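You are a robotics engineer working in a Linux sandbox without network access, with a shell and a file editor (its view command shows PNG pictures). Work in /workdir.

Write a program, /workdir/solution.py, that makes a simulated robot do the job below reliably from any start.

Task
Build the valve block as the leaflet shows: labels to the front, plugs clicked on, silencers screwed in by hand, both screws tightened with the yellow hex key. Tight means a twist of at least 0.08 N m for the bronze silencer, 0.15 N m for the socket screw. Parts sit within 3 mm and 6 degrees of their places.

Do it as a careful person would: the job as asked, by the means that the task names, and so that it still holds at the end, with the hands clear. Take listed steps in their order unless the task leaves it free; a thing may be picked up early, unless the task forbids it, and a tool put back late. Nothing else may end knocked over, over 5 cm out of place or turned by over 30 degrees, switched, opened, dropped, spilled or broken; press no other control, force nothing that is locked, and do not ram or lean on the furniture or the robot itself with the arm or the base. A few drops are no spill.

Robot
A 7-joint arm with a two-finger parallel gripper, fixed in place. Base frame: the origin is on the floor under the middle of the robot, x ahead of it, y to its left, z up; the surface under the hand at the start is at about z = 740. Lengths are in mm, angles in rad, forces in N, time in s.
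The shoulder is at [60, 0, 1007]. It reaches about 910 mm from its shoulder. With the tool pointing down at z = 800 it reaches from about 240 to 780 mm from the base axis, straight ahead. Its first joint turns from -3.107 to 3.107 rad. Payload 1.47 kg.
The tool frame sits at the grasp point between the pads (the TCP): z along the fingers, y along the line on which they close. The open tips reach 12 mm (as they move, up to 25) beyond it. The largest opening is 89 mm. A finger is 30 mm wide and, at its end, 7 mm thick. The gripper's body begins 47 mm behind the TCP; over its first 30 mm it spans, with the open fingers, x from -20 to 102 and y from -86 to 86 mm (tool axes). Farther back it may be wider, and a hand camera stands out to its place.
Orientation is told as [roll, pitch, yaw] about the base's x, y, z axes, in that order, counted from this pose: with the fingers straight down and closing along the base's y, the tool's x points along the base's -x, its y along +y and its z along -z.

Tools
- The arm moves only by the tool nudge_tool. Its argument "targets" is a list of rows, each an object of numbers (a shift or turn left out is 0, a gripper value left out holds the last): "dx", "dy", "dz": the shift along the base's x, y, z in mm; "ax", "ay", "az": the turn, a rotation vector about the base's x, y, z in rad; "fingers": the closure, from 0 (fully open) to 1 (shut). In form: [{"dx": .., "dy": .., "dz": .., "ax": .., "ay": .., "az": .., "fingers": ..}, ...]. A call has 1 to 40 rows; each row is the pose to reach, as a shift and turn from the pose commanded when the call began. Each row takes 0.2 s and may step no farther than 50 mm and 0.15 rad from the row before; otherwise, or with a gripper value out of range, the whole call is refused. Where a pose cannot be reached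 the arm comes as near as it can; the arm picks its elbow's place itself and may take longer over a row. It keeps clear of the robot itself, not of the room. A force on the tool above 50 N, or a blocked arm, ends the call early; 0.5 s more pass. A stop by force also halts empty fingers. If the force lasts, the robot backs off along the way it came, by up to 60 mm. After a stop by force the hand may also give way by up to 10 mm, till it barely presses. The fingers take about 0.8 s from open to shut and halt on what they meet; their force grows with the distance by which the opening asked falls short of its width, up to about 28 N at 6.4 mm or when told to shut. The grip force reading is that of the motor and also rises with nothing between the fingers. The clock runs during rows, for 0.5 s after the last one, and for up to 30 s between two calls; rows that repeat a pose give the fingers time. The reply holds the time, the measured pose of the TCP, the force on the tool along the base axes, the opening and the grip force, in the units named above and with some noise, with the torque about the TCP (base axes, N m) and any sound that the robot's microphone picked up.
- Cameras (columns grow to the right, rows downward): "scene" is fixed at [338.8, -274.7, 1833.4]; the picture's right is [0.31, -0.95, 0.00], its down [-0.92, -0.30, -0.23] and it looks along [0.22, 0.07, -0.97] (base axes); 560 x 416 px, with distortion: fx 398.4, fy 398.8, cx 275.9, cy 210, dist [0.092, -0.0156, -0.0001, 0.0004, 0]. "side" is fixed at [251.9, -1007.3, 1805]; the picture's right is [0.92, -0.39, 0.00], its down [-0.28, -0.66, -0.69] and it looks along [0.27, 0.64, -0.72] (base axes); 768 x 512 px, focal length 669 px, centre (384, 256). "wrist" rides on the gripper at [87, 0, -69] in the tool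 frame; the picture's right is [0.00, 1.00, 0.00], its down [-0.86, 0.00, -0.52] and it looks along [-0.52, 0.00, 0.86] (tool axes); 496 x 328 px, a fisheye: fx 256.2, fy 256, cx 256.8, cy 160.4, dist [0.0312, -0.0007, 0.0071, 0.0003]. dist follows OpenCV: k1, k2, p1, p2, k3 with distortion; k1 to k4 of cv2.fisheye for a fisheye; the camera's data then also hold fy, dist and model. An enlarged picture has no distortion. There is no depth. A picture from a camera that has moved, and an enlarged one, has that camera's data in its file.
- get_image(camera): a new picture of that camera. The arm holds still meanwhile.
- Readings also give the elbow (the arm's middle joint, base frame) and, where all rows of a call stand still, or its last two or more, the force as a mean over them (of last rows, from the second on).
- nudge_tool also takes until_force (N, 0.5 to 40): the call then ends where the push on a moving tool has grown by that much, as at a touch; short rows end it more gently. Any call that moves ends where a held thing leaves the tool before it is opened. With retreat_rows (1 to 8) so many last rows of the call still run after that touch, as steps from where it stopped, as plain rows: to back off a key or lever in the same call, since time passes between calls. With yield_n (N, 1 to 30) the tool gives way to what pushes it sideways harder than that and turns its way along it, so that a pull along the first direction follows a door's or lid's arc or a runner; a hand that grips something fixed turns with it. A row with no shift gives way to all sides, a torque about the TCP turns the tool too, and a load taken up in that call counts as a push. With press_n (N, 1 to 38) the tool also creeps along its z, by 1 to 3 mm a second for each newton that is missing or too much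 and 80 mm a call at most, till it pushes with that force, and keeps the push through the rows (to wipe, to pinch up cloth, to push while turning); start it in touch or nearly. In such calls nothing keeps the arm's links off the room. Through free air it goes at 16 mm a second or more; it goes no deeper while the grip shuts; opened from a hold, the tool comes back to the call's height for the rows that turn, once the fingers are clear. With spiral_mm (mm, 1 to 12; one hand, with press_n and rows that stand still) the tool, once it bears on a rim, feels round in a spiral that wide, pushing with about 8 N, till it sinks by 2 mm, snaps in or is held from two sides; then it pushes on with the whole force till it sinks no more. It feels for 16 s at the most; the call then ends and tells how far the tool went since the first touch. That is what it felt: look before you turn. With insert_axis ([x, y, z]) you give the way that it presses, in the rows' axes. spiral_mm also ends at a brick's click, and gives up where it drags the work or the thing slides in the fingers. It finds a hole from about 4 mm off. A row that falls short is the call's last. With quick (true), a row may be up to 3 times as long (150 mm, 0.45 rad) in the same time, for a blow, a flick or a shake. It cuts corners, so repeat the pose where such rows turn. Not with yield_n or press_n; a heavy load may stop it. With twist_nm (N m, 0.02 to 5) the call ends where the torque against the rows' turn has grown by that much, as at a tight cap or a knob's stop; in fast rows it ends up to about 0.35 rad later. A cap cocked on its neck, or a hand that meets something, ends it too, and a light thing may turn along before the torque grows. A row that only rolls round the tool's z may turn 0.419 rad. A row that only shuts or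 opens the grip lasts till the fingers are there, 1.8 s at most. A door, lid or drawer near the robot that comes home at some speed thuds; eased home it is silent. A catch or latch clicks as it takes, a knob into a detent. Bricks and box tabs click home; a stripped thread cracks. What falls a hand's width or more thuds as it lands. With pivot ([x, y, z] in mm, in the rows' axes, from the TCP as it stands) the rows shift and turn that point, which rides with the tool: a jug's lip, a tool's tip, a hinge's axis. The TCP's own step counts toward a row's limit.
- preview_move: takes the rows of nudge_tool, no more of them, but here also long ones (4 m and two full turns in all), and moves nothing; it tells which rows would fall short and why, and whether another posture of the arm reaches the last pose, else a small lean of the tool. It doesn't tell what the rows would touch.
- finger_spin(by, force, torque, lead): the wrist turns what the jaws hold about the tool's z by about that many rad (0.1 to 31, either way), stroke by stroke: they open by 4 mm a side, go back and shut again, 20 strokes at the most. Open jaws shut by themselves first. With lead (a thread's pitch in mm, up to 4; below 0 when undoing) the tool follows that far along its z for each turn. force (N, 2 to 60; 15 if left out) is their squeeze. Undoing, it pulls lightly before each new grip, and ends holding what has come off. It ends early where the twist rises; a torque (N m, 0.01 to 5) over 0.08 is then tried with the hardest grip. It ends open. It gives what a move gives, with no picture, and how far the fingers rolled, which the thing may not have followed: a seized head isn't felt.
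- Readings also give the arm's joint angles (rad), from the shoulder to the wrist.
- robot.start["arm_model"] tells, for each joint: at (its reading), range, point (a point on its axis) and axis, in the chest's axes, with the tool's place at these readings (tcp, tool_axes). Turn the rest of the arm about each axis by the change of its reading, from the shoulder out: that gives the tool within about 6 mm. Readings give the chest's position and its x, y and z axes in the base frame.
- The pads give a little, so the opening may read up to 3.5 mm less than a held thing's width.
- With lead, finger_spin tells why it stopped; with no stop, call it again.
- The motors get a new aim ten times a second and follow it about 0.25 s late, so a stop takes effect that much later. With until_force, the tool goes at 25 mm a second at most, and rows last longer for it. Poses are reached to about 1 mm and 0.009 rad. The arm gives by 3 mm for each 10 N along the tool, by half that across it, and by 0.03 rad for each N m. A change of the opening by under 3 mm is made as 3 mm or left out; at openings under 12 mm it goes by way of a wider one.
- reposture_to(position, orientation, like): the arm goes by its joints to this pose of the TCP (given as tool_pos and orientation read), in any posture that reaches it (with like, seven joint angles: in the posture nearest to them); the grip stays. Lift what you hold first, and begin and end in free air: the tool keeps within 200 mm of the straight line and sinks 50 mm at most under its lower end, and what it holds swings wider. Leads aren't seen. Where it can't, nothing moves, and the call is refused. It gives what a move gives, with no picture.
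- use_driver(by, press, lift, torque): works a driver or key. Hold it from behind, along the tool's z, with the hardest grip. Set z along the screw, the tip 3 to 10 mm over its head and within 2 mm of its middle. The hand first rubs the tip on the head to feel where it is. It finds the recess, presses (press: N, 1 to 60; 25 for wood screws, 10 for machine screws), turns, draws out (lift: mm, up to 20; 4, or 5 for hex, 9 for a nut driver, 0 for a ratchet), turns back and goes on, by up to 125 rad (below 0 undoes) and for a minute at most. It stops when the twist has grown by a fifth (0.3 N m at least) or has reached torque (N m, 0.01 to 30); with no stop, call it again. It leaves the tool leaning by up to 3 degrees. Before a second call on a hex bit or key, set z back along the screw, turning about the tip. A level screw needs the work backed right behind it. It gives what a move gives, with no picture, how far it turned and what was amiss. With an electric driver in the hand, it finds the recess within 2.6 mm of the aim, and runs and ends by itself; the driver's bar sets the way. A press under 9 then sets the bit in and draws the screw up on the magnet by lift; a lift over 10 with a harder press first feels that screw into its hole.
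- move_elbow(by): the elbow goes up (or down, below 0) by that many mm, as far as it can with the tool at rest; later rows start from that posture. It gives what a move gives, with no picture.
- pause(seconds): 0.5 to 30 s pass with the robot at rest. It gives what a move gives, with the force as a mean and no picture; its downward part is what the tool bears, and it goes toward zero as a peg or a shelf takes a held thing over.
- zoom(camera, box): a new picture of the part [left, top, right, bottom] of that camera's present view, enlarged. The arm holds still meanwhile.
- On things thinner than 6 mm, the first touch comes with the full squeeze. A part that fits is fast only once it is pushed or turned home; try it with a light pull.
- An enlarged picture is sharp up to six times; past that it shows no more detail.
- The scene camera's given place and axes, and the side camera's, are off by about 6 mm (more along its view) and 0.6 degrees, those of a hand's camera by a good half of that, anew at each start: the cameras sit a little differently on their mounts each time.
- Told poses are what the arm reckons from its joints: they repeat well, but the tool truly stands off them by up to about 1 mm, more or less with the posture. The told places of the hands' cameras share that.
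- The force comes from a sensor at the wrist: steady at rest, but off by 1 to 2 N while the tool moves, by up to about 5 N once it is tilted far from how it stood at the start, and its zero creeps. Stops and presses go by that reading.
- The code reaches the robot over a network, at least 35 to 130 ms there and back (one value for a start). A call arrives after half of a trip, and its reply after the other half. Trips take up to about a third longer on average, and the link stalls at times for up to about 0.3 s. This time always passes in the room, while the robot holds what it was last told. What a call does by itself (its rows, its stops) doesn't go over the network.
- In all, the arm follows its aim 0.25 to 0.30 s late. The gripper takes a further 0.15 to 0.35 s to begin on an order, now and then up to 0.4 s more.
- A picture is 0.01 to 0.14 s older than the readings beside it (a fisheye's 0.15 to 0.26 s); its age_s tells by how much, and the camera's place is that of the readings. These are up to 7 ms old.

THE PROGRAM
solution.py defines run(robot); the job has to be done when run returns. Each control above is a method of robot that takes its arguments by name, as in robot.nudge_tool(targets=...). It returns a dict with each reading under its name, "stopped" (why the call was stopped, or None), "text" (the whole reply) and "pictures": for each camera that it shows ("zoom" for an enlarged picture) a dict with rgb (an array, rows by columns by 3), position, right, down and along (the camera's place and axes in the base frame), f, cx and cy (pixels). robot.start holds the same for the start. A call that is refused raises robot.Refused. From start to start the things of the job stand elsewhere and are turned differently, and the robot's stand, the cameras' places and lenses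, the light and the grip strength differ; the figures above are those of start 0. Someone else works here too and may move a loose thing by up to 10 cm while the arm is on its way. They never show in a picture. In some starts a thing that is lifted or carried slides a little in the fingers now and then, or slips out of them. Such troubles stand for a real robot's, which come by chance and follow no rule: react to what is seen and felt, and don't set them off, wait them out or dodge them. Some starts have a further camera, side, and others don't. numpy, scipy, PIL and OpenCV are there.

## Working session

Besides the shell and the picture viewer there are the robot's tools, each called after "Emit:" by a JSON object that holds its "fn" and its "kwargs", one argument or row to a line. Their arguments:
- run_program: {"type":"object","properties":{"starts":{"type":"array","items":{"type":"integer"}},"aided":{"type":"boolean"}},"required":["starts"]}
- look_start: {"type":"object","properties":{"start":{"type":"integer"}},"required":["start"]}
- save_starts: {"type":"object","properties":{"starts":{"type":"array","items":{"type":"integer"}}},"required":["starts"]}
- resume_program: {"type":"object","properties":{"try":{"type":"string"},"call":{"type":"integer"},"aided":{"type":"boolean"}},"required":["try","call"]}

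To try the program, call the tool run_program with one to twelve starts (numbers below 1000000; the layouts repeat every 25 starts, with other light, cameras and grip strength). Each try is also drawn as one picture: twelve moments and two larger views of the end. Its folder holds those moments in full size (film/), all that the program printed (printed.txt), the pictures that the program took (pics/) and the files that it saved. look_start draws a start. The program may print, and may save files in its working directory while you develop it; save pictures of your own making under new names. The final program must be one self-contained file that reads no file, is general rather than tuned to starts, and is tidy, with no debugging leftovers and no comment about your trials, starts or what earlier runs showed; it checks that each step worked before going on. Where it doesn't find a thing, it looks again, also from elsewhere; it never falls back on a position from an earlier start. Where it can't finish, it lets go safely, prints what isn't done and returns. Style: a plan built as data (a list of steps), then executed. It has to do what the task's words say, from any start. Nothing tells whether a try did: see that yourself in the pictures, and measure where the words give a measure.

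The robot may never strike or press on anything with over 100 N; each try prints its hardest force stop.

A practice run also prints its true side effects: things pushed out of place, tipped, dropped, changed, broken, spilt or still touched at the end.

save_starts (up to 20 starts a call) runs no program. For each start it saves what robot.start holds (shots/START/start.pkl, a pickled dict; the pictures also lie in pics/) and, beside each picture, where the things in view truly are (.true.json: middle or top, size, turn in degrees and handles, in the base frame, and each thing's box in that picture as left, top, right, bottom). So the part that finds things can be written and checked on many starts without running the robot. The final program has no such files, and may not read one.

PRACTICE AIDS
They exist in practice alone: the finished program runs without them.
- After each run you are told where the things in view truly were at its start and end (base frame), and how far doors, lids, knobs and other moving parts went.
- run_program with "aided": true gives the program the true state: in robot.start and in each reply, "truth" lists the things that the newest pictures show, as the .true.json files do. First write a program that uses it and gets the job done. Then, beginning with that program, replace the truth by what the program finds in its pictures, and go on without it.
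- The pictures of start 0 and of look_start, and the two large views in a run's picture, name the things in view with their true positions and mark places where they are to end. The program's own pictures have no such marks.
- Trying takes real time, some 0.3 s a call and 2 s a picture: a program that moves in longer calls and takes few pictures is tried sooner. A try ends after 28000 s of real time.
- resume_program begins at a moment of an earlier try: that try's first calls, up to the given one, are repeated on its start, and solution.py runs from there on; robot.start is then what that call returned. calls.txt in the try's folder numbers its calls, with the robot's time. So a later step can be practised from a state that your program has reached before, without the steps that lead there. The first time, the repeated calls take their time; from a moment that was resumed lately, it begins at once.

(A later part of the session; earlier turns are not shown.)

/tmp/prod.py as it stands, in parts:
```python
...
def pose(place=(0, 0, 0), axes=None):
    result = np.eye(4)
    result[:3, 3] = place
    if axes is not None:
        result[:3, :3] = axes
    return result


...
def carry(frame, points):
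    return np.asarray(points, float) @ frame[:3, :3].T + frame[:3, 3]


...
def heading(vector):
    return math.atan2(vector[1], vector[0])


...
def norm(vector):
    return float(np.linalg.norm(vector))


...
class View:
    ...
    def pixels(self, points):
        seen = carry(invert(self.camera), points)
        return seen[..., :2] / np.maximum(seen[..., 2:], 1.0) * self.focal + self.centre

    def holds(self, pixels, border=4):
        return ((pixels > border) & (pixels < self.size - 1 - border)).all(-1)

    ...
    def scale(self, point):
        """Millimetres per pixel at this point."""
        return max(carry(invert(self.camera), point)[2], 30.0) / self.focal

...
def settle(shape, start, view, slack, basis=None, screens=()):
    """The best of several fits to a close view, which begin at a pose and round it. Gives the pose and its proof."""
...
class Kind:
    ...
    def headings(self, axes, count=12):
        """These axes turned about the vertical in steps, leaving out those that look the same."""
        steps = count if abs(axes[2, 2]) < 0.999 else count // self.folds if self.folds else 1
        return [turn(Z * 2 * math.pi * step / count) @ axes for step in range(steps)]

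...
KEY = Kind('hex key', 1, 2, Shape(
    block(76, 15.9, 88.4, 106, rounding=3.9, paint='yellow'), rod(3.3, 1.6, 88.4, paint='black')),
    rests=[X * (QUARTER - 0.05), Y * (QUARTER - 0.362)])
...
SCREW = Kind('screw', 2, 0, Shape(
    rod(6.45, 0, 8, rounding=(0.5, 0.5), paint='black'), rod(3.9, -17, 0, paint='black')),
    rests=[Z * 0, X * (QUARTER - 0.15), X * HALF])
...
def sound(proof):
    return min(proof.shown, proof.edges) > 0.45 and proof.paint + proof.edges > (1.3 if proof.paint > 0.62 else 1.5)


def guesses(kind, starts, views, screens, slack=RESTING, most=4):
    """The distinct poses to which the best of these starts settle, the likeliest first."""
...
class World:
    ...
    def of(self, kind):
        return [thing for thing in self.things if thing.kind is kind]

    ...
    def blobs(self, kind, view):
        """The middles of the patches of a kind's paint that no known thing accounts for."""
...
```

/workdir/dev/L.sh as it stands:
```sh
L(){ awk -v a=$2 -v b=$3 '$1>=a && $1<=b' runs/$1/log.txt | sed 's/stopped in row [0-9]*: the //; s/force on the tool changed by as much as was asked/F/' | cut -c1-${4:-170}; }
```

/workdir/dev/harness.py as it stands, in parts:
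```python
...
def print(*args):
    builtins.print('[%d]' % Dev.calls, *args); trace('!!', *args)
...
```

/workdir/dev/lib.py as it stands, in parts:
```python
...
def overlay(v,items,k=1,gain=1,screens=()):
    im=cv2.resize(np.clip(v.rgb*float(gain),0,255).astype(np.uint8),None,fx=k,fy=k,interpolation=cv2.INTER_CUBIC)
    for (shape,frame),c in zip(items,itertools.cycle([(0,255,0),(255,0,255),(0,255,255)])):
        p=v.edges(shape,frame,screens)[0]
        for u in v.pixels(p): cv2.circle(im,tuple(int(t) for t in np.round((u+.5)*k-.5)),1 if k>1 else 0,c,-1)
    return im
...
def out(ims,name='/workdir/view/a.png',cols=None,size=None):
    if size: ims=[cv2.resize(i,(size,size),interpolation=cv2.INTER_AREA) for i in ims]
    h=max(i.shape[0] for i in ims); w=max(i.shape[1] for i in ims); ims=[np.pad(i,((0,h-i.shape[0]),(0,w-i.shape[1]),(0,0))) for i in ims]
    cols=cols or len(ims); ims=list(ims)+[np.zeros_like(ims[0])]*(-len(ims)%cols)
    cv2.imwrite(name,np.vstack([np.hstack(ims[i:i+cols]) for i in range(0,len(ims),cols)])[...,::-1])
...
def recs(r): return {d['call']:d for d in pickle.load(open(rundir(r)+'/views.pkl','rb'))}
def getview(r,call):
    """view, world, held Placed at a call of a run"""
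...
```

View /workdir/view/a.png

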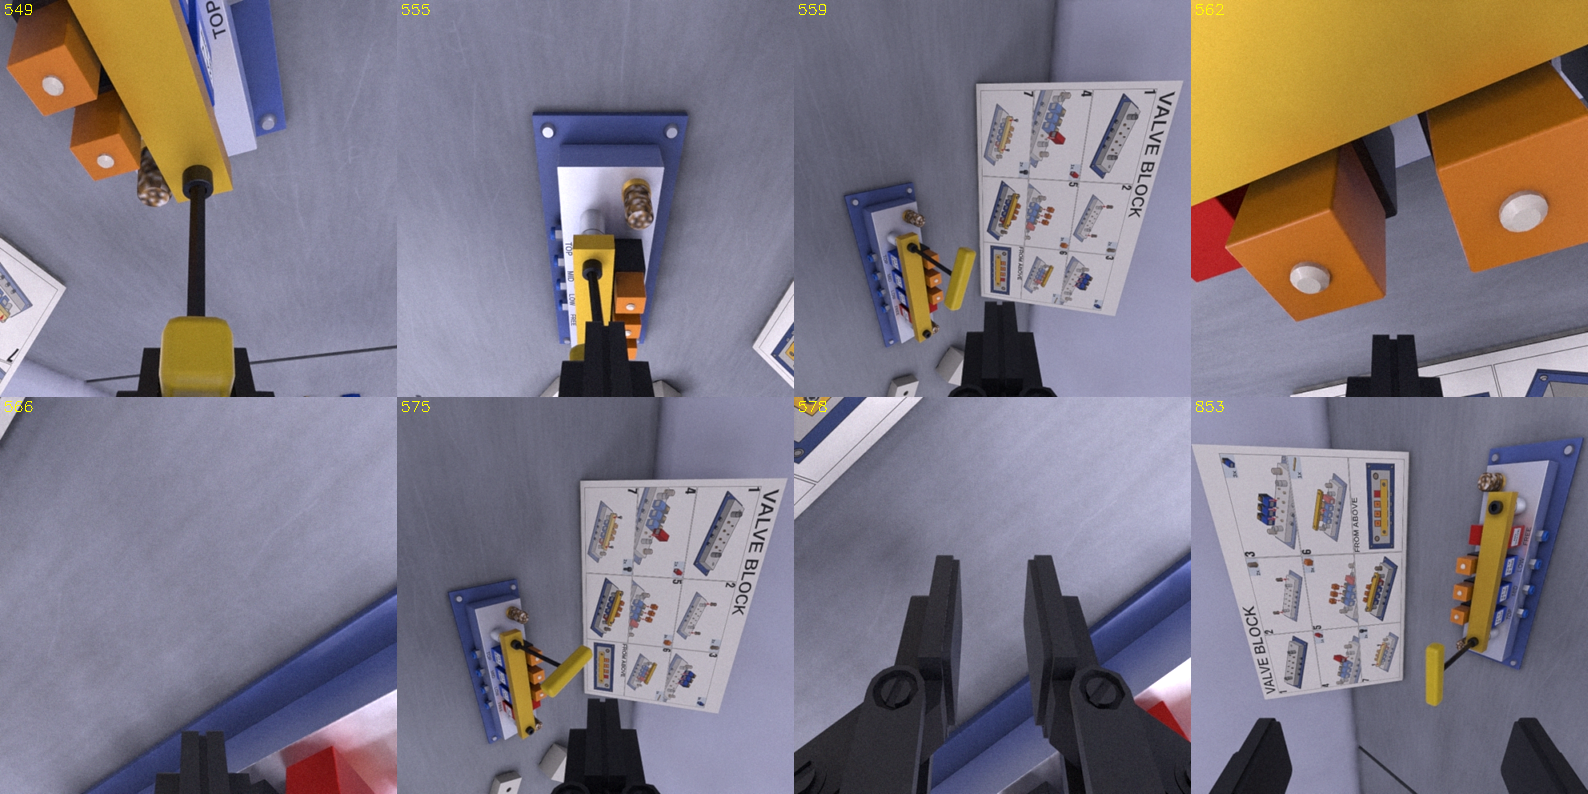

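```bash
cd /workdir; cat dev/harness.py; . dev/L.sh; L 040_start322 495 552 200; for r in runs/040_start*; do echo $r; awk '$3=="wind"' $r/log.txt | tail -22 | awk '{printf "%s/%s ",$4,$5}'; echo; done
```

```text
# ================================================================ dev harness
import builtins, pickle, copyreg, os, time, traceback, glob
np.set_printoptions(suppress=True, linewidth=250, precision=2)
class Dev:
    calls = 0; t = 0.0; log = open('log.txt', 'w'); views = []; fitter = None
def _fmt(a):
    if isinstance(a, np.ndarray) and a.shape == (4, 4):
        return '<%s yaw %.2f zz %.2f>' % (np.round(a[:3, 3], 1), heading(a[:, 0]), a[2, 2])
    if isinstance(a, Proof): return 'P(a%d s%.2f p%.2f e%.2f m%d)' % a
    if isinstance(a, (float, np.floating)): return '%.3f' % a
    if isinstance(a, np.ndarray) and a.shape == (6,): return '%s%s' % (np.round(a[:3], 2), np.array2string(a[3:], precision=3))
    if isinstance(a, str): return a.split(';')[0][:110] if a.startswith('stopped') else a
    return str(a)
def trace(*args):
    if args[0] == 'view':
        v, f = args[1], Dev.fitter
        Dev.views.append(dict(call=Dev.calls, tool=v.tool, opening=f.arm.opening, f=v.focal, cx=v.centre[0], cy=v.centre[1], mount=f.eye.mount, cast=f.eye.cast,
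                              things=[(t.kind.name, t.pose, t.fixed) for t in f.world.things], held=f.world.held and (f.world.held.kind.name, f.in_hand), truth=Dev.truth))
        pickle.dump(Dev.views, open('views.pkl', 'wb')); return
    builtins.print('%4d %6.1f' % (Dev.calls, Dev.t), *map(_fmt, args), file=Dev.log, flush=True)
def print(*args):
    builtins.print('[%d]' % Dev.calls, *args); trace('!!', *args)
class Counted:
    def __init__(self, robot): self._r = robot; self.start = robot.start; self.Refused = robot.Refused; Dev.truth = None
    def __getattr__(self, name):
        def call(**k):
            try: r = getattr(self._r, name)(**k)
            except self._r.Refused as e: trace('REFUSED', name, str(e)[:200]); raise
            Dev.calls += 1; Dev.t = r.get('time') or Dev.t; Dev.truth = r.get('truth')
            for l in r['text'].splitlines():
                if l.startswith('heard') or 'out of reach' in l or 'passed its limit' in l or 'left the' in l or 'short' in l: trace('>>', l[:200])
            return r
        return call
def _state(f):
    th = lambda t: t and dict(t.__dict__, kind=t.kind.name, shape=None, views=[])
    return dict(things=[th(t) for t in f.world.things], held=th(f.world.held), mount=f.eye.mount, cast=f.eye.cast, lens={k: v for k, v in f.eye.lens.items()},
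                arm={k: v for k, v in f.arm.__dict__.items() if k not in ('robot', 'reply')}, hold=f.hold and f.world.held and [h is f.hold for h in HOLDS[f.world.held.kind]].index(True),
                rest={k: v for k, v in f.__dict__.items() if k not in ('arm', 'world', 'eye', 'hold')}, calls=Dev.calls)
def _restore(robot, s):
    def th(d):
        k = next(k for k in KINDS if k.name == d['kind']); t = Thing(k, d['pose']); t.__dict__.update(d, kind=k, shape=k.shape); return t
    robot.start = dict(robot.start, pictures={'wrist': s['lens']}, **{'opening': 0, 'stopped': None, 'tool_pos': [0, 0, 0], 'orientation': [0, 0, 0], 'wrist_force': [0] * 3, 'moment': [0] * 3, 'joint angles': [0] * 7})
    f = Fitter(robot); f.__dict__.update(s['rest']); f.arm.__dict__.update(s['arm']); f.eye.mount, f.eye.cast = s['mount'], s['cast']
    f.world.things = [th(d) for d in s['things']]; f.world.held = s['held'] and th(s['held'])
    f.hold = f.world.held and HOLDS[f.world.held.kind][s['hold']]; Dev.calls = s['calls']
    return f
def run(robot):
    robot = Counted(robot); first = 0
    if RESUME:
        first = RESUME[1]; fitter = _restore(robot, pickle.load(open('/workdir/runs/%s/state%02d.pkl' % RESUME, 'rb')))
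    else: fitter = Fitter(robot)
    Dev.fitter = fitter
    try:
        for number, step in list(enumerate(PLAN))[first:LAST]:
            pickle.dump(_state(fitter), open('state%02d.pkl' % number, 'wb')); trace('==== step', number, step.words, 'cpu %.0f' % time.process_time())
            if number in SKIP: continue
            if not carry_out(fitter, step):
                fitter.leave(); print('Not done from step', number, step.words); return
        pickle.dump(_state(fitter), open('state%02d.pkl' % (number + 1), 'wb')); print('done')
    except Exception:
        trace(traceback.format_exc()); raise
 497  998.9 examined hex key <[ 774.6 -366.9  747.6] yaw 2.24 zz 1.00> P(a1592 s1.00 p0.92 e0.84 m257) [(3, 0), (3, 0), (5, 0), (10, 0)]
 497  998.9 pick hex key <[ 775.  -367.4  747.3] yaw 2.24 zz 1.00> 16 <[  8.    0.  110.8] yaw 0.00 zz -0.87> None
 500 1003.4 before closing P(a1254 s1.00 p0.85 e0.98 m309) 2.229
 503 1007.9 REFUSED reposture_to it found no way there; nothing moved
 508 1015.8 base manifold [ 0.11 -0.63 -0.03] P(a997 s0.15 p1.00 e0.97 m474)
 508 1015.8 tip 0.030 112.774
 508 1015.8 held 0 [-0.47  0.19  0.02][-0.     0.005  0.001] P(a564 s0.42 p0.89 e0.62 m85) P(a564 s0.42 p0.89 e0.62 m85)
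 512 1022.0 rim -0.538 F
 515 1024.1 base manifold [0.32 0.05 0.  ] P(a940 s0.14 p1.00 e0.98 m363)
 515 1024.1 tip 0.005 114.481
 515 1024.1 held 0 [-0.48 -0.12 -0.  ][ 0.     0.005 -0.   ] P(a650 s0.49 p0.90 e0.51 m55) P(a650 s0.49 p0.90 e0.51 m55)
 516 1025.5 over [0. 0. 0.] [ 0.05 -0.15  7.68]
 517 1027.3 tap [0. 0. 0.] [-0.44 -0.3   3.28] [-0.4 -0.2 -0.3]
 518 1029.3 pushed [-0.1  -0.12  2.29] [ 0.2  0.6 -1.6]
 519 1031.0 seek 0.808 0.022 [ 1.1 -0.1  1.3] None
 520 1032.0 eased -0.390 0.004 [ 1.2  0.1 -1.3]
 522 1036.3 wind 1.012 0.116 [ 0.1 -2.1  0.7] torque grew by the amount asked
 523 1037.4 wind 1.092 0.172 [ 0.7 -2.3  0.6] None
 524 1038.4 wind 1.172 0.146 [ 0.4 -2.8  0.6] None
 525 1039.4 wind 1.252 0.137 [ 0.6 -2.8  1.1] None
 526 1040.4 wind 1.332 0.162 [ 0.7 -3.3  1.5] None
 527 1041.5 wind 1.392 0.136 [ 0.1 -2.9  0.7] None
 532 1046.2 base manifold [-0.43 -0.4   0.  ] P(a1784 s0.21 p0.97 e0.95 m586)
 532 1046.2 tip 0.005 106.153
 532 1046.2 held 0 [-0.71  0.46  0.  ][ 0.     0.007 -0.002] P(a680 s0.51 p0.87 e0.80 m156) P(a680 s0.51 p0.87 e0.80 m156)
 534 1048.6 over [0. 0. 0.] [-0.09 -0.53  7.3 ]
 535 1051.2 tap [0. 0. 0.] [-0.19 -0.03 -0.3 ] [ 0.3 -0.8  0.4]
 536 1054.2 wind 1.093 0.070 [ 0.7 -2.4  0.8] None
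 541 1059.1 base manifold [-0.56 -0.03  0.  ] P(a1668 s0.19 p0.96 e0.95 m573)
 541 1059.1 tip 0.000 104.727
 541 1059.1 held 0 [-0.55 -0.11  0.  ][0.001 0.006 0.001] P(a681 s0.51 p0.87 e0.58 m81) P(a681 s0.51 p0.87 e0.58 m81)
 542 1060.4 over [0. 0. 0.] [0.17 0.19 7.28]
 543 1062.9 tap [0. 0. 0.] [ 0.19 -0.52 -0.02] [ 0.1 -1.1  0.3]
 544 1066.3 wind 1.096 0.119 [ 0.3 -2.2  0.8] None
 549 1071.1 base manifold [-0.36 -0.1   0.  ] P(a1358 s0.18 p1.00 e0.98 m517)
 549 1071.1 tip -0.010 74.969
 549 1071.1 held 1 [20.47  2.49  4.73][ 0.043 -0.227 -0.004] P(a648 s0.49 p0.83 e0.19 m-69) P(a854 s0.53 p0.98 e0.94 m239)
 550 1085.8 !! tighten the left screw with the key: the hex key has slid in the fingers
 551 1087.5 >> held thing left the tool
 552 1088.5 !! tighten the left screw with the key: the hex key slipped out of the fingers
runs/040_start203
0.335/0.079 0.415/0.110 0.495/0.099 0.575/0.079 0.655/0.110 0.735/0.109 0.815/0.109 0.895/0.081 0.975/0.082 1.055/0.093 1.135/0.110 1.215/0.090 1.295/0.101 1.375/0.144 1.455/0.134 1.535/0.135 1.615/0.164 1.695/0.163 1.775/0.184 1.855/0.212 1.935/0.213 2.015/0.264 
runs/040_start209
0.604/0.101 0.684/0.092 0.764/0.091 0.844/0.111 0.924/0.101 1.004/0.102 1.084/0.132 1.164/0.112 1.244/0.132 1.324/0.122 1.404/0.133 1.484/0.163 1.564/0.163 1.644/0.184 1.724/0.183 1.804/0.195 1.884/0.204 1.964/0.214 2.044/0.246 2.124/0.253 2.204/0.244 2.284/0.285 
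runs/040_start210
0.230/-0.018 0.310/0.061 0.390/0.052 0.470/0.063 0.550/0.072 0.630/0.063 0.710/0.082 0.790/0.093 0.870/0.093 0.950/0.094 1.030/0.114 1.110/0.114 1.190/0.124 1.270/0.145 1.350/0.124 1.430/0.114 1.510/0.175 1.590/0.175 1.670/0.195 1.750/0.215 1.830/0.236 1.910/0.265 
runs/040_start217
0.436/0.098 0.516/0.100 0.596/0.117 0.676/0.116 0.756/0.117 0.836/0.116 0.916/0.127 0.996/0.136 1.076/0.135 1.156/0.115 1.236/0.146 1.316/0.165 1.396/0.117 1.476/0.155 1.556/0.195 1.636/0.195 1.716/0.216 1.796/0.224 1.876/0.228 1.956/0.248 2.036/0.258 2.116/0.284 
runs/040_start305
0.521/0.250 0.601/0.280 1.418/-0.019 1.498/0.050 1.578/0.040 1.658/0.040 2.874/0.022 2.954/0.130 2.979/0.141 0.064/0.000 0.144/0.060 0.224/0.137 0.304/0.145 0.384/0.165 0.464/0.157 0.544/0.179 0.624/0.189 0.704/0.188 0.784/0.220 0.864/0.210 0.944/0.219 1.024/0.261 
runs/040_start309
0.809/0.081 0.889/0.091 0.969/0.091 1.049/0.091 1.129/0.091 1.209/0.112 1.289/0.112 1.369/0.102 1.449/0.122 1.529/0.141 1.609/0.122 1.689/0.140 1.769/0.151 1.849/0.161 1.929/0.171 2.009/0.191 2.089/0.201 2.169/0.221 2.249/0.221 2.329/0.252 2.409/0.244 2.489/0.282 
runs/040_start310
2.981/0.070 0.053/-0.007 0.133/0.108 0.213/0.108 0.293/0.086 0.373/0.108 0.453/0.129 0.533/0.120 0.613/0.137 0.693/0.130 0.773/0.149 0.853/0.150 0.933/0.180 1.013/0.160 1.093/0.180 1.173/0.188 1.253/0.191 1.333/0.209 1.413/0.230 1.493/0.250 1.573/0.251 1.653/0.270 
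runs/040_start317
2.953/0.105 2.983/0.085 0.184/-0.004 0.264/0.083 0.344/0.088 0.424/0.113 0.504/0.111 0.584/0.125 0.664/0.125 0.744/0.125 0.824/0.142 0.904/0.119 0.984/0.174 1.064/0.163 1.144/0.164 1.224/0.184 1.304/0.206 1.384/0.206 1.464/0.245 1.544/0.245 1.624/0.255 1.704/0.294 
runs/040_start319
2.483/0.144 2.563/0.155 2.643/0.154 2.723/0.154 2.803/0.155 2.883/0.154 2.963/0.143 2.987/0.154 0.128/0.019 0.208/0.062 0.288/0.113 0.368/0.113 0.448/0.135 0.528/0.145 0.608/0.144 0.688/0.184 0.768/0.195 0.848/0.205 0.928/0.214 1.008/0.235 1.088/0.227 1.168/0.277 
runs/040_start320
2.643/0.089 2.723/0.101 2.803/0.100 2.883/0.100 2.963/0.071 3.043/0.120 3.123/0.121 3.203/0.121 3.283/0.141 3.363/0.141 3.443/0.143 3.523/0.153 3.603/0.153 3.657/0.153 0.041/-0.008 0.121/0.181 0.201/0.181 0.281/0.201 0.361/0.212 0.441/0.222 0.521/0.252 0.601/0.272 
runs/040_start321
0.689/0.079 0.769/0.089 0.849/0.098 0.929/0.090 1.009/0.098 1.089/0.100 1.169/0.098 1.249/0.109 1.329/0.131 1.409/0.120 1.489/0.110 1.569/0.122 1.649/0.131 1.729/0.153 1.809/0.162 1.889/0.163 1.969/0.174 2.049/0.203 2.129/0.214 2.209/0.234 2.289/0.245 2.369/0.266 
runs/040_start322
3.665/-0.010 3.665/0.020 3.665/0.010 3.665/0.010 3.665/0.030 1.991/-0.030 3.000/0.019 3.665/-0.000 3.665/0.020 3.665/-0.010 3.665/0.000 3.665/-0.019 3.665/-0.011 2.598/0.012 1.012/0.116 1.092/0.172 1.172/0.146 1.252/0.137 1.332/0.162 1.392/0.136 1.093/0.070 1.096/0.119 
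```

```bash
cd /workdir; cat dev/lib.py | head -60; cat src/d_view.py | sed -n 95,280p
```

```text
import pickle,sys,glob,time
def trace(*a): pass
exec(''.join(open(f).read() for f in sorted(glob.glob('/workdir/src/*.py'))))
np.set_printoptions(suppress=True,linewidth=160)
def eye_of(s):
    S=pickle.load(open(f'/workdir/shots/{s}/start.pkl','rb'))
    return Eye(S['pictures']['wrist'],pose(S['tool_pos'],Rotation.from_euler('xyz',S['orientation']).as_matrix()@HAND_DOWN))
EYE=eye_of(0); EYE.mount=twist(np.array([86.1404,-3.2006,-65.0843,-0.4224,-0.4336,1.5315])); EYE.cast=np.array([1.01,1,1.17],np.float32)
def load(n): return pickle.load(open(glob.glob('/workdir/runs/%03d_*/log.pkl'%n)[0],'rb'))
def loads(n,s): return pickle.load(open('/workdir/runs/%03d_start%d/log.pkl'%(n,s),'rb'))
def V_(l,eye=None): return View(l['pic'],pose(l['p'],l['R']),l['opening'],eye or EYE)
def overlay(v,items,k=1,gain=1,screens=()):
    im=cv2.resize(np.clip(v.rgb*float(gain),0,255).astype(np.uint8),None,fx=k,fy=k,interpolation=cv2.INTER_CUBIC)
    for (shape,frame),c in zip(items,itertools.cycle([(0,255,0),(255,0,255),(0,255,255)])):
        p=v.edges(shape,frame,screens)[0]
        for u in v.pixels(p): cv2.circle(im,tuple(int(t) for t in np.round((u+.5)*k-.5)),1 if k>1 else 0,c,-1)
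    return im
PCOL=np.array([(0,0,0),(120,120,120),(255,255,255),(0,0,0),(0,80,255),(0,0,130),(255,0,0),(255,130,0),(255,255,0),(160,160,0),(120,60,20)],np.uint8)
def paintmap(v):
    P=v.paints*np.array([.01,.5,1,1,1,.9,1,1,1,.8,.7])[:,None,None]; im=PCOL[P.argmax(0)]; im[P.max(0)<=0]=(0,255,0); im[np.abs(P).max(0)==0]=(0,70,0); return im
def out(ims,name='/workdir/view/a.png',cols=None,size=None):
    if size: ims=[cv2.resize(i,(size,size),interpolation=cv2.INTER_AREA) for i in ims]
    h=max(i.shape[0] for i in ims); w=max(i.shape[1] for i in ims); ims=[np.pad(i,((0,h-i.shape[0]),(0,w-i.shape[1]),(0,0))) for i in ims]
    cols=cols or len(ims); ims=list(ims)+[np.zeros_like(ims[0])]*(-len(ims)%cols)
    cv2.imwrite(name,np.vstack([np.hstack(ims[i:i+cols]) for i in range(0,len(ims),cols)])[...,::-1])
def survey(s):
    L=loads(19,s); e=eye_of(s); c=np.median(np.vstack([l['pic']['rgb'].reshape(-1,3) for l in L[:4]]),0); e.cast=(c/c[1]).astype(np.float32)
    return L,[V_(l,e) for l in L]
K={k.name:k for k in KINDS}
def rundir(r): return glob.glob('/workdir/runs/%s*'%r)[0] if not r[-1].isdigit() or '_' not in r else '/workdir/runs/'+r
def recs(r): return {d['call']:d for d in pickle.load(open(rundir(r)+'/views.pkl','rb'))}
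def getview(r,call):
    """view, world, held Placed at a call of a run"""
    d=recs(r)[call]; e=eye_of(0); e.mount,e.cast=d['mount'],d['cast']
    fs=sorted(glob.glob(rundir(r)+'/pics/*_zoom.png'),key=lambda f:int(f.split('/')[-1].split('_')[0])); idx=sorted(recs(r)).index(call); f=fs[len(fs)-len(recs(r))+idx]
    v=View(dict(rgb=cv2.imread(f)[...,::-1].copy(),f=d['f'],cx=d['cx'],cy=d['cy']),d['tool'],d['opening'],e)
    W=World()
    for n,p,fx in d['things']:
        t=Thing(K[n],p); t.fixed=fx; W.things.append(t)
    held=d['held'] and Thing(K[d['held'][0]],d['tool']@d['held'][1])
    return v,W,held
def shown(r,call,k=1.5,plain=False):
    v,W,held=getview(r,call); T=W.things+([held] if held else [])
    g=min(2.5,150/np.percentile(v.rgb,70)); im=cv2.resize(np.clip(v.rgb*float(g),0,255).astype(np.uint8),None,fx=k,fy=k,interpolation=cv2.INTER_CUBIC)
    for t in [] if plain else T:
        p=v.edges(t.shape,t.pose,[o for o in T if o is not t])[0]
        for u in v.pixels(p): cv2.circle(im,tuple(int(x) for x in np.round((u+.5)*k-.5)),1 if k>1.2 else 0,(255,0,255) if t is held else (0,255,0),-1)
    cv2.putText(im,str(call),(3,14),0,0.5,(255,255,0),1); return im
        """Which of the points lie behind or deep within these placed shapes."""
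        hidden, eye = np.zeros(len(points), bool), self.camera[:3, 3]
        points = points + 3 * (eye - points) / np.linalg.norm(eye - points, axis=1, keepdims=True)
        middle = points.mean(0) if len(points) else eye
        ray, width = eye - middle, np.linalg.norm(points - middle, axis=1).max(initial=0)
        for screen in screens:
            off = carry(screen.pose, screen.shape.middle) - middle
            if norm(off - ray * np.clip(off @ ray / (ray @ ray + 1e-9), 0, 1)) < screen.shape.radius + width:
                inward = invert(screen.pose)
                hidden |= screen.shape.hides(carry(inward, points), carry(inward, eye), 0.3)
        return hidden

    def paints(self):
        """For each paint and pixel: 1 where it is that paint, -1 where it is not, 0 where the picture cannot tell."""
        def hsv(blur):
            colours = cv2.GaussianBlur(self.rgb.astype(np.float32), (0, 0), blur) / self.eye.cast
            return cv2.split(cv2.cvtColor(colours / 255, cv2.COLOR_RGB2HSV))

        def hued(name, hue, saturation, value):
            middle, half, least, most = HUES[name]
            return (ramp(-np.abs(wrap(hue - middle, 360)), -half, 6) * ramp(saturation, least, 0.12)
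                    * ramp(-saturation, -most, 0.08) * ramp(value * saturation, 0.05, 0.03))

        hue, saturation, value = sharp = hsv(0.8)
        maps = {name: hued(name, *sharp) for name in HUES}
        distance = max(norm(self.point_at(self.size / 2, BENCH + 40) - self.camera[:3, 3]), 90)
        maps['bronze'] = hued('bronze', *hsv(1.5 * self.focal / distance))      # blurred over its speckles
        blind = self.covered([self.fingers], 3)
        bright = value / np.median(value[~blind & (saturation <= max(0.2, np.median(saturation)))])
        maps['black'] = ramp(-bright, -0.62, 0.4) * ramp(-saturation * bright, -0.2, 0.08)
        maps['grey'] = ramp(-saturation, -0.28, 0.1)
        maps['mirror'] = np.ones_like(value)
        warm = ramp(saturation * np.cos(np.radians(hue - 45)), 0.06, 0.03)
        maps['white'] = 0.45 + (warm - 0.45) * maps['grey'] * ramp(bright, 0.5, 0.1)     # colours may be print on it
        stack = np.array([2 * maps[name] - 1 for name in PAINTS], np.float32) * ~blind
        stack[:, [0, -1], :] = stack[:, :, [0, -1]] = 0
        return stack

    def painted(self, frames, points, normals, paints):
        """For a shape's skin at each of some poses: how its points' paints agree, the solid angles that they fill,
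        and a score. A paint that the bare bench shows too earns nothing."""
        frames = invert(self.camera) @ np.asarray(frames)
        axes = frames[:, :3, :3].transpose(0, 2, 1)
        seen = points @ axes + frames[:, None, :3, 3]
        pixels = seen[..., :2] / np.maximum(seen[..., 2:], 1.0) * self.focal + self.centre
        columns, rows = np.moveaxis(np.clip(np.round(pixels), 0, self.size - 1).astype(int), -1, 0)
        filled = np.maximum(-(seen * (normals @ axes)).sum(-1), 0) / np.square(seen).sum(-1) ** 1.5
        marks = self.paints[paints, rows, columns]
        return marks, filled, (np.minimum(marks, paints > PAINTS.index('grey')) * filled).sum(1)

    def faces(self, shape, frame, screens):
        """The part of a shape's skin that faces the camera and that nothing hides."""
        eye = carry(invert(frame), self.camera[:3, 3])
        points, normals, paints = shape.skin(coarse(max(shape.radius / 14, 2 * self.scale(carry(frame, shape.middle)))))
        keep = ((eye - points) * normals).sum(1) > 0
        lifted = points[keep] + 0.02 * normals[keep] / np.linalg.norm(normals[keep], axis=1, keepdims=True)
        keep[keep] = ~shape.hides(lifted, eye, 0) & ~self.hidden(carry(frame, lifted), screens)
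        return points[keep], normals[keep], paints[keep]

    def edges(self, shape, frame, screens):
        """Points on the edges of a shape that should show, the edges' directions, and the points' spacing."""
        spacing = coarse(max(3 * self.scale(carry(frame, shape.middle)), shape.radius / 120))
        points, ways = shape.edges(carry(invert(frame), self.camera[:3, 3]), spacing)
        points, ways = carry(frame, points), ways @ frame[:3, :3].T
        keep = self.holds(self.pixels(points))
        keep[keep] = ~self.hidden(points[keep], [*screens, self.fingers])
        return points[keep], ways[keep], spacing

    def edges_near(self, points, ways, reach):
        """For points on a model's edges: the picture's edge near each, the direction across it, and its strength."""
        pixels = self.pixels(points)
        along = self.pixels(points + 0.1 * ways) - pixels
        along /= np.linalg.norm(along, axis=1, keepdims=True) + 1e-12
        across = np.c_[-along[:, 1], along[:, 0]]
        steps = np.arange(-math.ceil(reach) - 1, math.ceil(reach) + 1.01, 0.5)
        profile = 0
        for side in (-1.5, 0, 1.5):
            grid = (pixels[:, None] + across[:, None] * steps[:, None] + along[:, None] * side).astype(np.float32)
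            profile = profile + cv2.remap(self.smooth, grid[..., 0], grid[..., 1], cv2.INTER_LINEAR,
                                          borderMode=cv2.BORDER_REPLICATE) / 3
        slope, steps = np.linalg.norm(profile[:, 2:] - profile[:, :-2], axis=2), steps[1:-1]
        peak = (slope[:, 1:-1] > slope[:, :-2]) & (slope[:, 1:-1] >= slope[:, 2:])
        merit = np.where(peak, np.sqrt(slope[:, 1:-1]) * np.exp(-0.5 * (steps[1:-1] / (0.8 * reach)) ** 2), 0)
        rows, best = np.arange(len(points)), merit.argmax(1) + 1
        before, top, after = slope[rows, best - 1], slope[rows, best], slope[rows, best + 1]
        offset = steps[best] + 0.25 * (before - after) / np.minimum(before - 2 * top + after, -1e-6)
        strength = np.where(merit.max(1) > 0, np.clip((top - 1.5 * self.grain - 0.5) / 6, 0, 1), 0)
        return np.where(strength > 0, offset, 0), across, strength


def slide(shape, frame, views, screens, step, plane=np.eye(3)):
    """Slides and turns a shape till its paints lie best on those in the views. Gives its pose and score.

    It keeps to the plane of the first two of these axes.
    """
    faces = [(view, view.faces(shape, frame, screens)) for view in views]
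    finest = min(view.scale(carry(frame, shape.middle)) for view in views)
    for _ in range(80):
        middle = carry(frame, shape.middle)
        turned = [swung(frame, middle, plane[:, 2] * side * step / shape.radius) for side in (0, -1, 1)]
        tries = np.repeat(turned, 9, axis=0)
        tries[:, :3, 3] += step * np.array(list(itertools.product((0, -1, 1), repeat=2)) * 3) @ plane[:, :2].T
        scores = sum(view.painted(tries, *skin)[2] for view, skin in faces)
        frame = tries[scores.argmax()]
        if not scores.argmax():
            step /= 2
            if step < max(finest / 2, 0.2):
                break
    return frame, scores.max()


def fit(shape, start, views, slack, basis=None, reach=3.0, screens=(), begin=(0,) * 6):
    """Lays a shape's edges on those in the views, from a pose that is up to `reach` mm off.

    `slack` is how far the pose may shift and turn in the axes of `basis` (level axes at its middle if left out), and
    `begin` is the shift and turn that is tried first.
    """
    basis = pose(carry(start, shape.middle)) if basis is None else basis
    change, firmness = np.array(begin, float), np.diag(1 / np.square(slack))
    frame = basis @ twist(change) @ invert(basis) @ start
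    for share in (1, 1, 0.7, 0.5, 0.3, 0.15, 0, 0):
        normal, right = firmness.copy(), firmness @ -change
        for view in views:
            points, ways, _ = view.edges(shape, frame, screens)
            if len(points) < 8:
                continue
            middle, scale = points.mean(0), view.scale(points.mean(0))
            pixels_reach = max(reach * share / scale, 0.6 / scale, 2.0)
            offset, across, strength = view.edges_near(points, ways, pixels_reach)
            seen = carry(invert(view.camera), points)
            slant = -(across * seen[:, :2]).sum(1, keepdims=True) / seen[:, 2:]
            pull = np.c_[across, slant] * view.focal / seen[:, 2:] @ view.camera[:3, :3].T
            local = pull @ basis[:3, :3]
            rows = np.c_[local, np.cross(carry(invert(basis), points) - change[:3], local)]
            weight = strength / (1 + (offset / (0.35 * pixels_reach)) ** 2) * min(1, 150 / len(points)) / 0.5 ** 2
            # Light and blur bias all edges of one picture alike: allow for a small false shift, zoom and turn.
            size = math.sqrt(((points - middle) ** 2).sum(1).mean())
            bias = max(EDGE_BIAS, 0.3 * scale) * np.c_[pull, np.cross(points - middle, pull) / size,
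                                                       pull @ (middle - view.camera[:3, 3]) / size]
            rows, shared = np.c_[rows, offset], bias.T * weight
            sums = rows.T @ (rows * weight[:, None])
            sums -= (shared @ rows).T @ np.linalg.solve(shared @ bias + np.eye(7), shared @ rows)
            normal, right = normal + sums[:6, :6], right + sums[:6, 6]
        change += np.linalg.solve(normal, right)
        frame = basis @ twist(change) @ invert(basis) @ start
    return frame


def judge(shape, frame, views, screens=()):
    """How well the views bear out a shape at a pose.

    Gives the area in view, the share of the shape that is within the pictures, the shares of its paint and of its
    edges that agree with them, and a merit by which rival poses can be ranked.
    """
    area = whole = agreed = earned = length = borne = 1e-6
    for view in views:
        (marks,), (filled,), (score,) = view.painted([frame], *view.faces(shape, frame, screens))
        square = norm(carry(frame, shape.middle) - view.camera[:3, 3]) ** 2
        area, whole = area + square * filled @ (marks != 0), whole + square * filled.sum()
        agreed, earned = agreed + square * filled @ marks, earned + square * score
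        points, ways, spacing = view.edges(shape, frame, screens)
        if len(points):
            scale = view.scale(points.mean(0))
            offset, _, strength = view.edges_near(points, ways, max(0.6 / scale, 2.0))
            borne += spacing * np.minimum(2 * strength, 1) @ (np.abs(offset) < max(1.0, 0.35 / scale))
            length += spacing * len(points)
    return Proof(area, area / whole, 0.5 + 0.5 * agreed / area, borne / (length + 1), earned / 10 + 2 * borne - length)


def settle(shape, start, view, slack, basis=None, screens=()):
    """The best of several fits to a close view, which begin at a pose and round it. Gives the pose and its proof."""
    levers = np.repeat([1, shape.radius], 3)
    begins = [np.zeros(6)] + [np.eye(6)[axis] * by / levers for by in (1.3, -1.3, 3, -3) for axis in range(6)
                              if slack[axis] * levers[axis] > 0.7 * abs(by)]
    best = None
    for begin in begins:
        frame = fit(shape, start, [view], slack, basis, 2, screens, begin)
        proof = judge(shape, frame, [view], screens)
        if best is None or proof.merit > best[1].merit + 5:
            best = frame, proof
        if proof.edges > 0.88:
            break
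    return best
```

```bash
cd /workdir; cat > dev/k20.py <<'EOF'
exec(open('/workdir/dev/lib.py').read())
r='040_start322'; ims=[]
for c in sorted(recs(r)):
    if c<555: continue
    v,W,held=getview(r,c)
    W.things=[t for t in W.things if t.kind is not KEY]
    sc=min(W.of(SCREW),key=lambda t:-t.pose[1,3]); p=pose(sc.pose[:3,3]+Z*3.2)
    px=v.pixels(carry(p,KEY.heart))
    if not v.holds(px[None])[0] or v.scale(p[:3,3])<0.3: continue
    st=[pose(p[:3,3],a) for a in KEY.headings(np.eye(3))]
    g=guesses(KEY,st,[v],W.things)
    if not g: print(c,'none'); continue
    f,pr=settle(KEY.shape,pose(p[:3,3],g[0].pose[:3,:3]),v,(0.5,0.5,0.5,0.06,0.06,0.2),p,W.things)
    print(c,np.round(g[0].pose[:3,3]-p[:3,3],1),round(heading(g[0].pose[:,0]),2),np.round(g[0].proof,2),sound(g[0].proof),'| lean',np.round(f[:2,2],3),np.round(pr,2), 'blobs',[np.round(norm(b-px)*v.scale(p[:3,3])) for b in W.blobs(KEY,v)])
    if len(ims)<8: ims.append(overlay(v,[(KEY.shape,g[0].pose),(KEY.shape,f)]))
out(ims,cols=4,size=400)
EOF
python3 dev/k20.py
```

```text
559 [ 1.3 -6.5 -0. ] 1.16 [2474.79    1.      0.89    0.65  294.92] True | lean [ 0.006 -0.086] [2465.29    1.      0.91    0.95  503.75] blobs [np.float64(6.0)]
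575 [ 7.2 -4.4 -0. ] -2.74 [2466.6     1.      0.91    0.71  343.11] True | lean [ 0.042 -0.006] [2437.11    1.      0.77    0.54  161.88] blobs [np.float64(5.0)]
590 [-3.4  5.9 -0. ] -2.06 [2467.39    0.98    0.95    0.84  457.05] True | lean [-0.033  0.062] [2458.11    0.98    0.96    0.88  472.08] blobs [np.float64(10.0)]
595 [-24.5 -74.3  -0.1] -1.57 [2245.77    1.      0.97    0.36  126.2 ] False | lean [-0.059  0.016] [2180.77    1.      0.42    0.12 -253.86] blobs [np.float64(21.0)]
604 [-2.1  8.2 -0. ] 1.05 [1734.87    0.99    0.85    0.42   73.44] False | lean [-0.034  0.075] [1593.19    1.      0.97    0.73  280.75] blobs [np.float64(8.0)]
609 [-4.   6.4 -0. ] 1.06 [2473.82    1.      0.94    0.69  343.45] True | lean [0.007 0.044] [2485.47    1.      0.76    0.56  169.26] blobs [np.float64(42.0)]
633 [-3.7  5.9 -0. ] 1.08 [2467.      0.98    0.94    0.87  479.35] True | lean [-0.036  0.062] [2456.88    0.98    0.95    0.89  486.34] blobs [np.float64(10.0)]
638 [-23.8 -76.3  -0.1] 1.57 [2245.47    1.      0.97    0.41  160.29] False | lean [-0.058  0.013] [2191.66    1.      0.41    0.11 -269.5 ] blobs [np.float64(21.0)]
647 [-2.   8.6 -0.1] 1.05 [1737.8     0.99    0.84    0.41   67.24] False | lean [-0.035  0.077] [1598.08    0.99    0.96    0.67  246.67] blobs [np.float64(8.0)]
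652 [-4.3  6.5 -0. ] 1.06 [2472.43    1.      0.95    0.73  376.35] True | lean [0.009 0.047] [2482.49    1.      0.76    0.57  174.8 ] blobs [np.float64(42.0)]
676 [-3.8  6.  -0. ] -2.06 [2467.05    0.98    0.95    0.81  437.99] True | lean [-0.037  0.062] [2456.96    0.98    0.96    0.9   491.09] blobs [np.float64(10.0)]
693 [-8.8  5.  -0. ] 1.63 [2301.69    1.      0.78    0.46  102.97] False | lean [-0.014 -0.051] [2216.87    1.      0.58    0.57   84.83] blobs [np.float64(10.0)]
698 [-24.6 -74.6  -0.1] 1.57 [2240.41    1.      0.97    0.48  197.61] True | lean [-0.049  0.013] [2215.11    1.      0.62    0.27  -78.98] blobs [np.float64(37.0), np.float64(30.0)]
707 [-9.1  3.8 -0. ] 1.65 [2371.16    1.      0.76    0.4    54.46] False | lean [-0.013  0.002] [2384.79    1.      0.54    0.34  -86.74] blobs [np.float64(12.0)]
712 [-19.    6.3   0. ] 1.33 [2342.17    1.      0.91    0.33   89.29] False | lean [-0.054 -0.006] [2311.23    1.      0.62    0.33  -47.9 ] blobs [np.float64(40.0)]
736 [-9.1  4.9 -0. ] 1.63 [2296.69    1.      0.79    0.47  108.77] False | lean [-0.016 -0.057] [2205.16    1.      0.59    0.54   69.57] blobs [np.float64(10.0)]
753 [-8.7  4.4 -0. ] -1.51 [2300.5     1.      0.8     0.48  125.36] False | lean [-0.009 -0.059] [2206.24    1.      0.58    0.57   82.54] blobs [np.float64(10.0)]
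758 [-24.  -75.7  -0.1] 1.57 [2242.      1.      0.97    0.44  177.37] False | lean [-0.046  0.019] [2225.67    1.      0.65    0.21 -104.17] blobs [np.float64(37.0), np.float64(30.0)]
767 [-9.4  4.7 -0. ] -1.5 [2361.35    1.      0.79    0.39   60.76] False | lean [-0.014  0.017] [2368.04    1.      0.55    0.33  -84.87] blobs [np.float64(12.0)]
772 [-19.4   1.6   0. ] 1.31 [2350.73    1.      0.9     0.3    60.74] False | lean [-0.062 -0.012] [2287.32    1.      0.67    0.42   28.21] blobs [np.float64(40.0)]
796 [-9.1  5.2 -0. ] 1.63 [2295.16    1.      0.79    0.46  108.84] False | lean [-0.017 -0.049] [2219.94    1.      0.59    0.57   87.18] blobs [np.float64(10.0)]
801 [-25.7 -52.9   0. ] 1.59 [2224.65    1.      0.9     0.48  162.93] True | lean [-0.043 -0.027] [2222.49    1.      0.56    0.24 -128.51] blobs [np.float64(37.0), np.float64(30.0)]
810 [-9.5  1.4 -0. ] -1.48 [2380.46    1.      0.81    0.41   87.16] False | lean [-0.017  0.015] [2370.49    1.      0.55    0.34  -82.6 ] blobs [np.float64(13.0)]
815 [-23.7  -6.1   0. ] 1.46 [2259.41    1.      0.92    0.37  114.9 ] False | lean [-0.058  0.01 ] [2280.27    1.      0.67    0.4    15.4 ] blobs [np.float64(40.0)]
839 [-9.   4.8 -0. ] 1.63 [2297.83    1.      0.79    0.49  131.17] False | lean [-0.014 -0.062] [2198.15    1.      0.6     0.52   59.07] blobs [np.float64(10.0)]
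844 [-23.8 -56.   -0.1] 1.56 [2225.02    1.      0.97    0.46  185.69] True | lean [-0.056  0.013] [2217.66    1.      0.65    0.23  -92.12] blobs [np.float64(37.0), np.float64(30.0)]
853 [-9.5  6.4 -0.1] 1.63 [2349.57    1.      0.79    0.35   34.76] False | lean [-0.011 -0.017] [2402.17    1.      0.51    0.32 -109.18] blobs [np.float64(12.0)]
```

View /workdir/view/a.png

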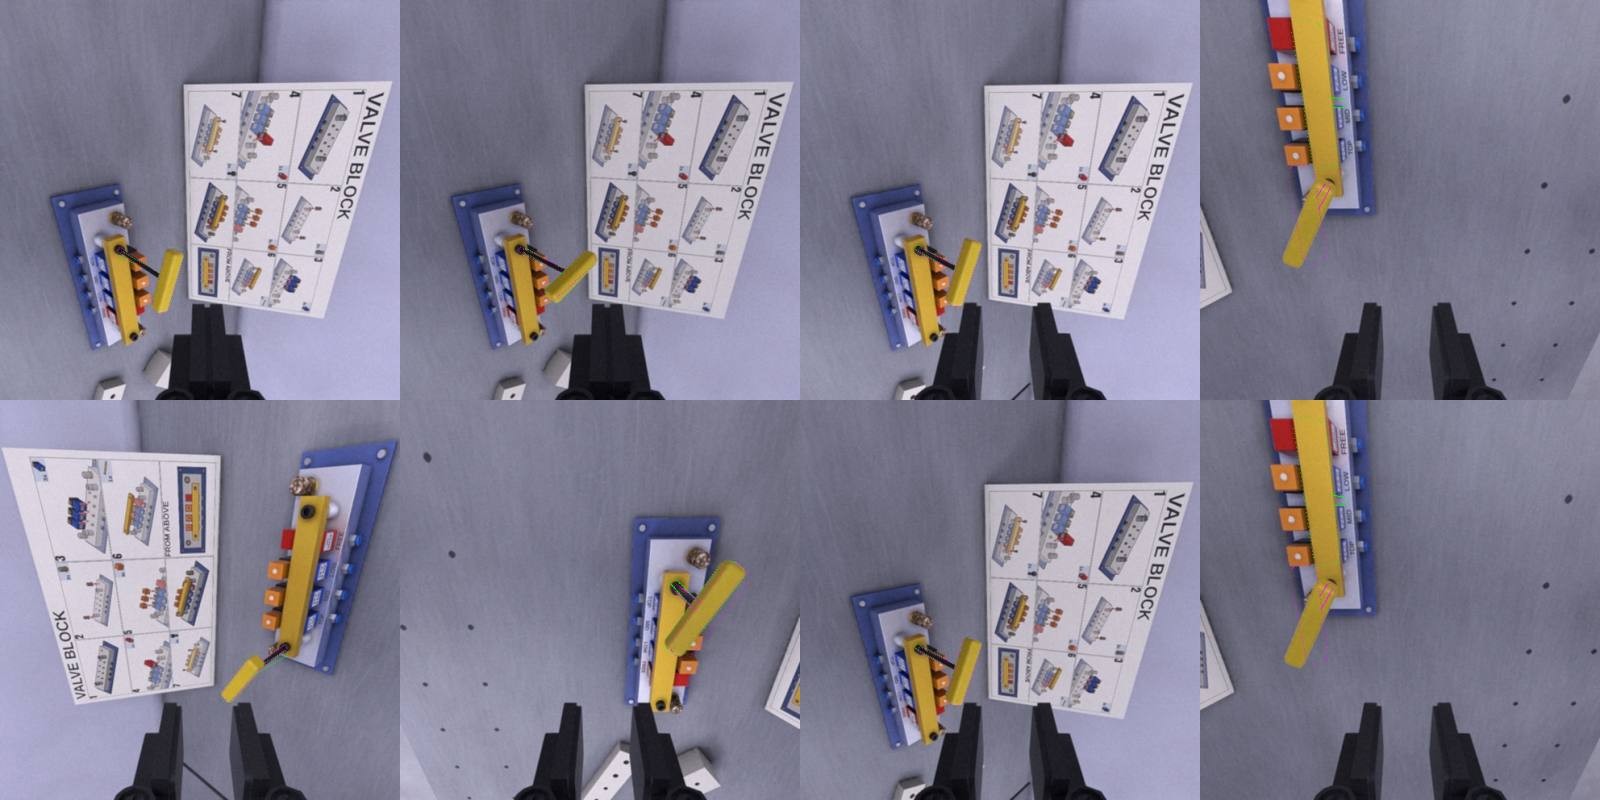

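```bash
cd /workdir; for f in runs/0[2-4]*/log.txt; do awk -v f=$f '/before closing/ {s="lift"; t=$2} $3=="base" {s="hover"} $3=="tap" {s="tapped"} $3=="wind" {if (s!="") s="wound"} /slipped out|has slid/ {printf "%s %s dt=%.0f %s\n", f, s, $2-t, substr($0, index($0,": the")+2)}' $f; done | sed 's/runs\///; s/\/log.txt//' | awk '{print}' | sort -k2,2 -k5 | cut -c1-110 | head -100
```

```text
032_start121 hover dt=103 the blanking block has slid in the fingers
037_start201 hover dt=131 the blanking block has slid in the fingers
037_start201 hover dt=151 the blanking block has slid in the fingers
034_start138 hover dt=104 the clamp bar has slid in the fingers
034_start138 hover dt=278 the clamp bar has slid in the fingers
024_start10 hover dt=289 the hex key has slid in the fingers
025_start103 hover dt=106 the hex key has slid in the fingers
029_start125 hover dt=28 the hex key has slid in the fingers
029_start128 hover dt=10 the hex key has slid in the fingers
029_start128 hover dt=11 the hex key has slid in the fingers
029_start128 hover dt=136 the hex key has slid in the fingers
031_start175 hover dt=12 the hex key has slid in the fingers
031_start175 hover dt=12 the hex key has slid in the fingers
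031_start175 hover dt=19 the hex key has slid in the fingers
031_start175 hover dt=23 the hex key has slid in the fingers
031_start175 hover dt=26 the hex key has slid in the fingers
031_start175 hover dt=30 the hex key has slid in the fingers
031_start175 hover dt=41 the hex key has slid in the fingers
033_start122 hover dt=189 the hex key has slid in the fingers
037_start201 hover dt=142 the hex key has slid in the fingers
037_start224 hover dt=81 the hex key has slid in the fingers
039_start203 hover dt=169 the hex key has slid in the fingers
039_start203 hover dt=241 the hex key has slid in the fingers
039_start203 hover dt=257 the hex key has slid in the fingers
039_start209 hover dt=502 the hex key has slid in the fingers
040_start320 hover dt=32 the hex key has slid in the fingers
040_start322 hover dt=82 the hex key has slid in the fingers
040_start322 hover dt=85 the hex key slipped out of the fingers
034_start137 lift dt=10 the blanking block slipped out of the fingers
034_start137 lift dt=6 the blanking block slipped out of the fingers
034_start138 lift dt=5 the blanking block slipped out of the fingers
037_start201 lift dt=4 the blanking block slipped out of the fingers
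037_start201 lift dt=6 the blanking block slipped out of the fingers
038_start215 lift dt=5 the blanking block slipped out of the fingers
039_start209 lift dt=7 the blanking block slipped out of the fingers
040_start305 lift dt=7 the blanking block slipped out of the fingers
040_start320 lift dt=6 the blanking block slipped out of the fingers
039_start207 lift dt=4 the clamp bar slipped out of the fingers
039_start210 lift dt=6 the clamp bar slipped out of the fingers
029_start128 lift dt=4 the hex key slipped out of the fingers
040_start320 lift dt=5 the hex key slipped out of the fingers
030_start105 lift dt=10 the plug slipped out of the fingers
030_start105 lift dt=7 the plug slipped out of the fingers
030_start105 lift dt=8 the plug slipped out of the fingers
030_start108 lift dt=7 the plug slipped out of the fingers
033_start122 lift dt=8 the plug slipped out of the fingers
033_start125 lift dt=11 the plug slipped out of the fingers
037_start201 lift dt=4 the plug slipped out of the fingers
037_start224 lift dt=6 the plug slipped out of the fingers
039_start210 lift dt=7 the plug slipped out of the fingers
040_start320 lift dt=7 the plug slipped out of the fingers
025_start100 lift dt=5 the screw slipped out of the fingers
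025_start104 lift dt=3 the screw slipped out of the fingers
028_start115 lift dt=4 the screw slipped out of the fingers
030_start105 lift dt=4 the screw slipped out of the fingers
033_start105 lift dt=6 the screw slipped out of the fingers
034_start137 lift dt=13 the screw slipped out of the fingers
034_start137 lift dt=6 the screw slipped out of the fingers
039_start210 lift dt=4 the screw slipped out of the fingers
040_start210 lift dt=7 the screw slipped out of the fingers
040_start309 lift dt=4 the screw slipped out of the fingers
040_start309 lift dt=4 the screw slipped out of the fingers
040_start309 lift dt=4 the screw slipped out of the fingers
022_start9 lift dt=4 the silencer slipped out of the fingers
025_start109 lift dt=3 the silencer slipped out of the fingers
027_start114 lift dt=3 the silencer slipped out of the fingers
027_start115 lift dt=3 the silencer slipped out of the fingers
027_start115 lift dt=6 the silencer slipped out of the fingers
028_start112 lift dt=4 the silencer slipped out of the fingers
028_start114 lift dt=7 the silencer slipped out of the fingers
032_start120 lift dt=7 the silencer slipped out of the fingers
034_start123 lift dt=4 the silencer slipped out of the fingers
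034_start138 lift dt=10 the silencer slipped out of the fingers
037_start212 lift dt=4 the silencer slipped out of the fingers
037_start215 lift dt=4 the silencer slipped out of the fingers
029_start125 lift dt=4 the valve slipped out of the fingers
029_start125 lift dt=4 the valve slipped out of the fingers
030_start105 lift dt=8 the valve slipped out of the fingers
033_start125 lift dt=26 the valve slipped out of the fingers
034_start137 lift dt=7 the valve slipped out of the fingers
037_start214 lift dt=6 the valve slipped out of the fingers
038_start215 lift dt=10 the valve slipped out of the fingers
039_start210 lift dt=8 the valve slipped out of the fingers
040_start209 lift dt=7 the valve slipped out of the fingers
040_start210 lift dt=5 the valve slipped out of the fingers
040_start317 lift dt=4 the valve slipped out of the fingers
039_start209 wound dt=167 the hex key slipped out of the fingers
040_start320 wound dt=90 the hex key slipped out of the fingers
```

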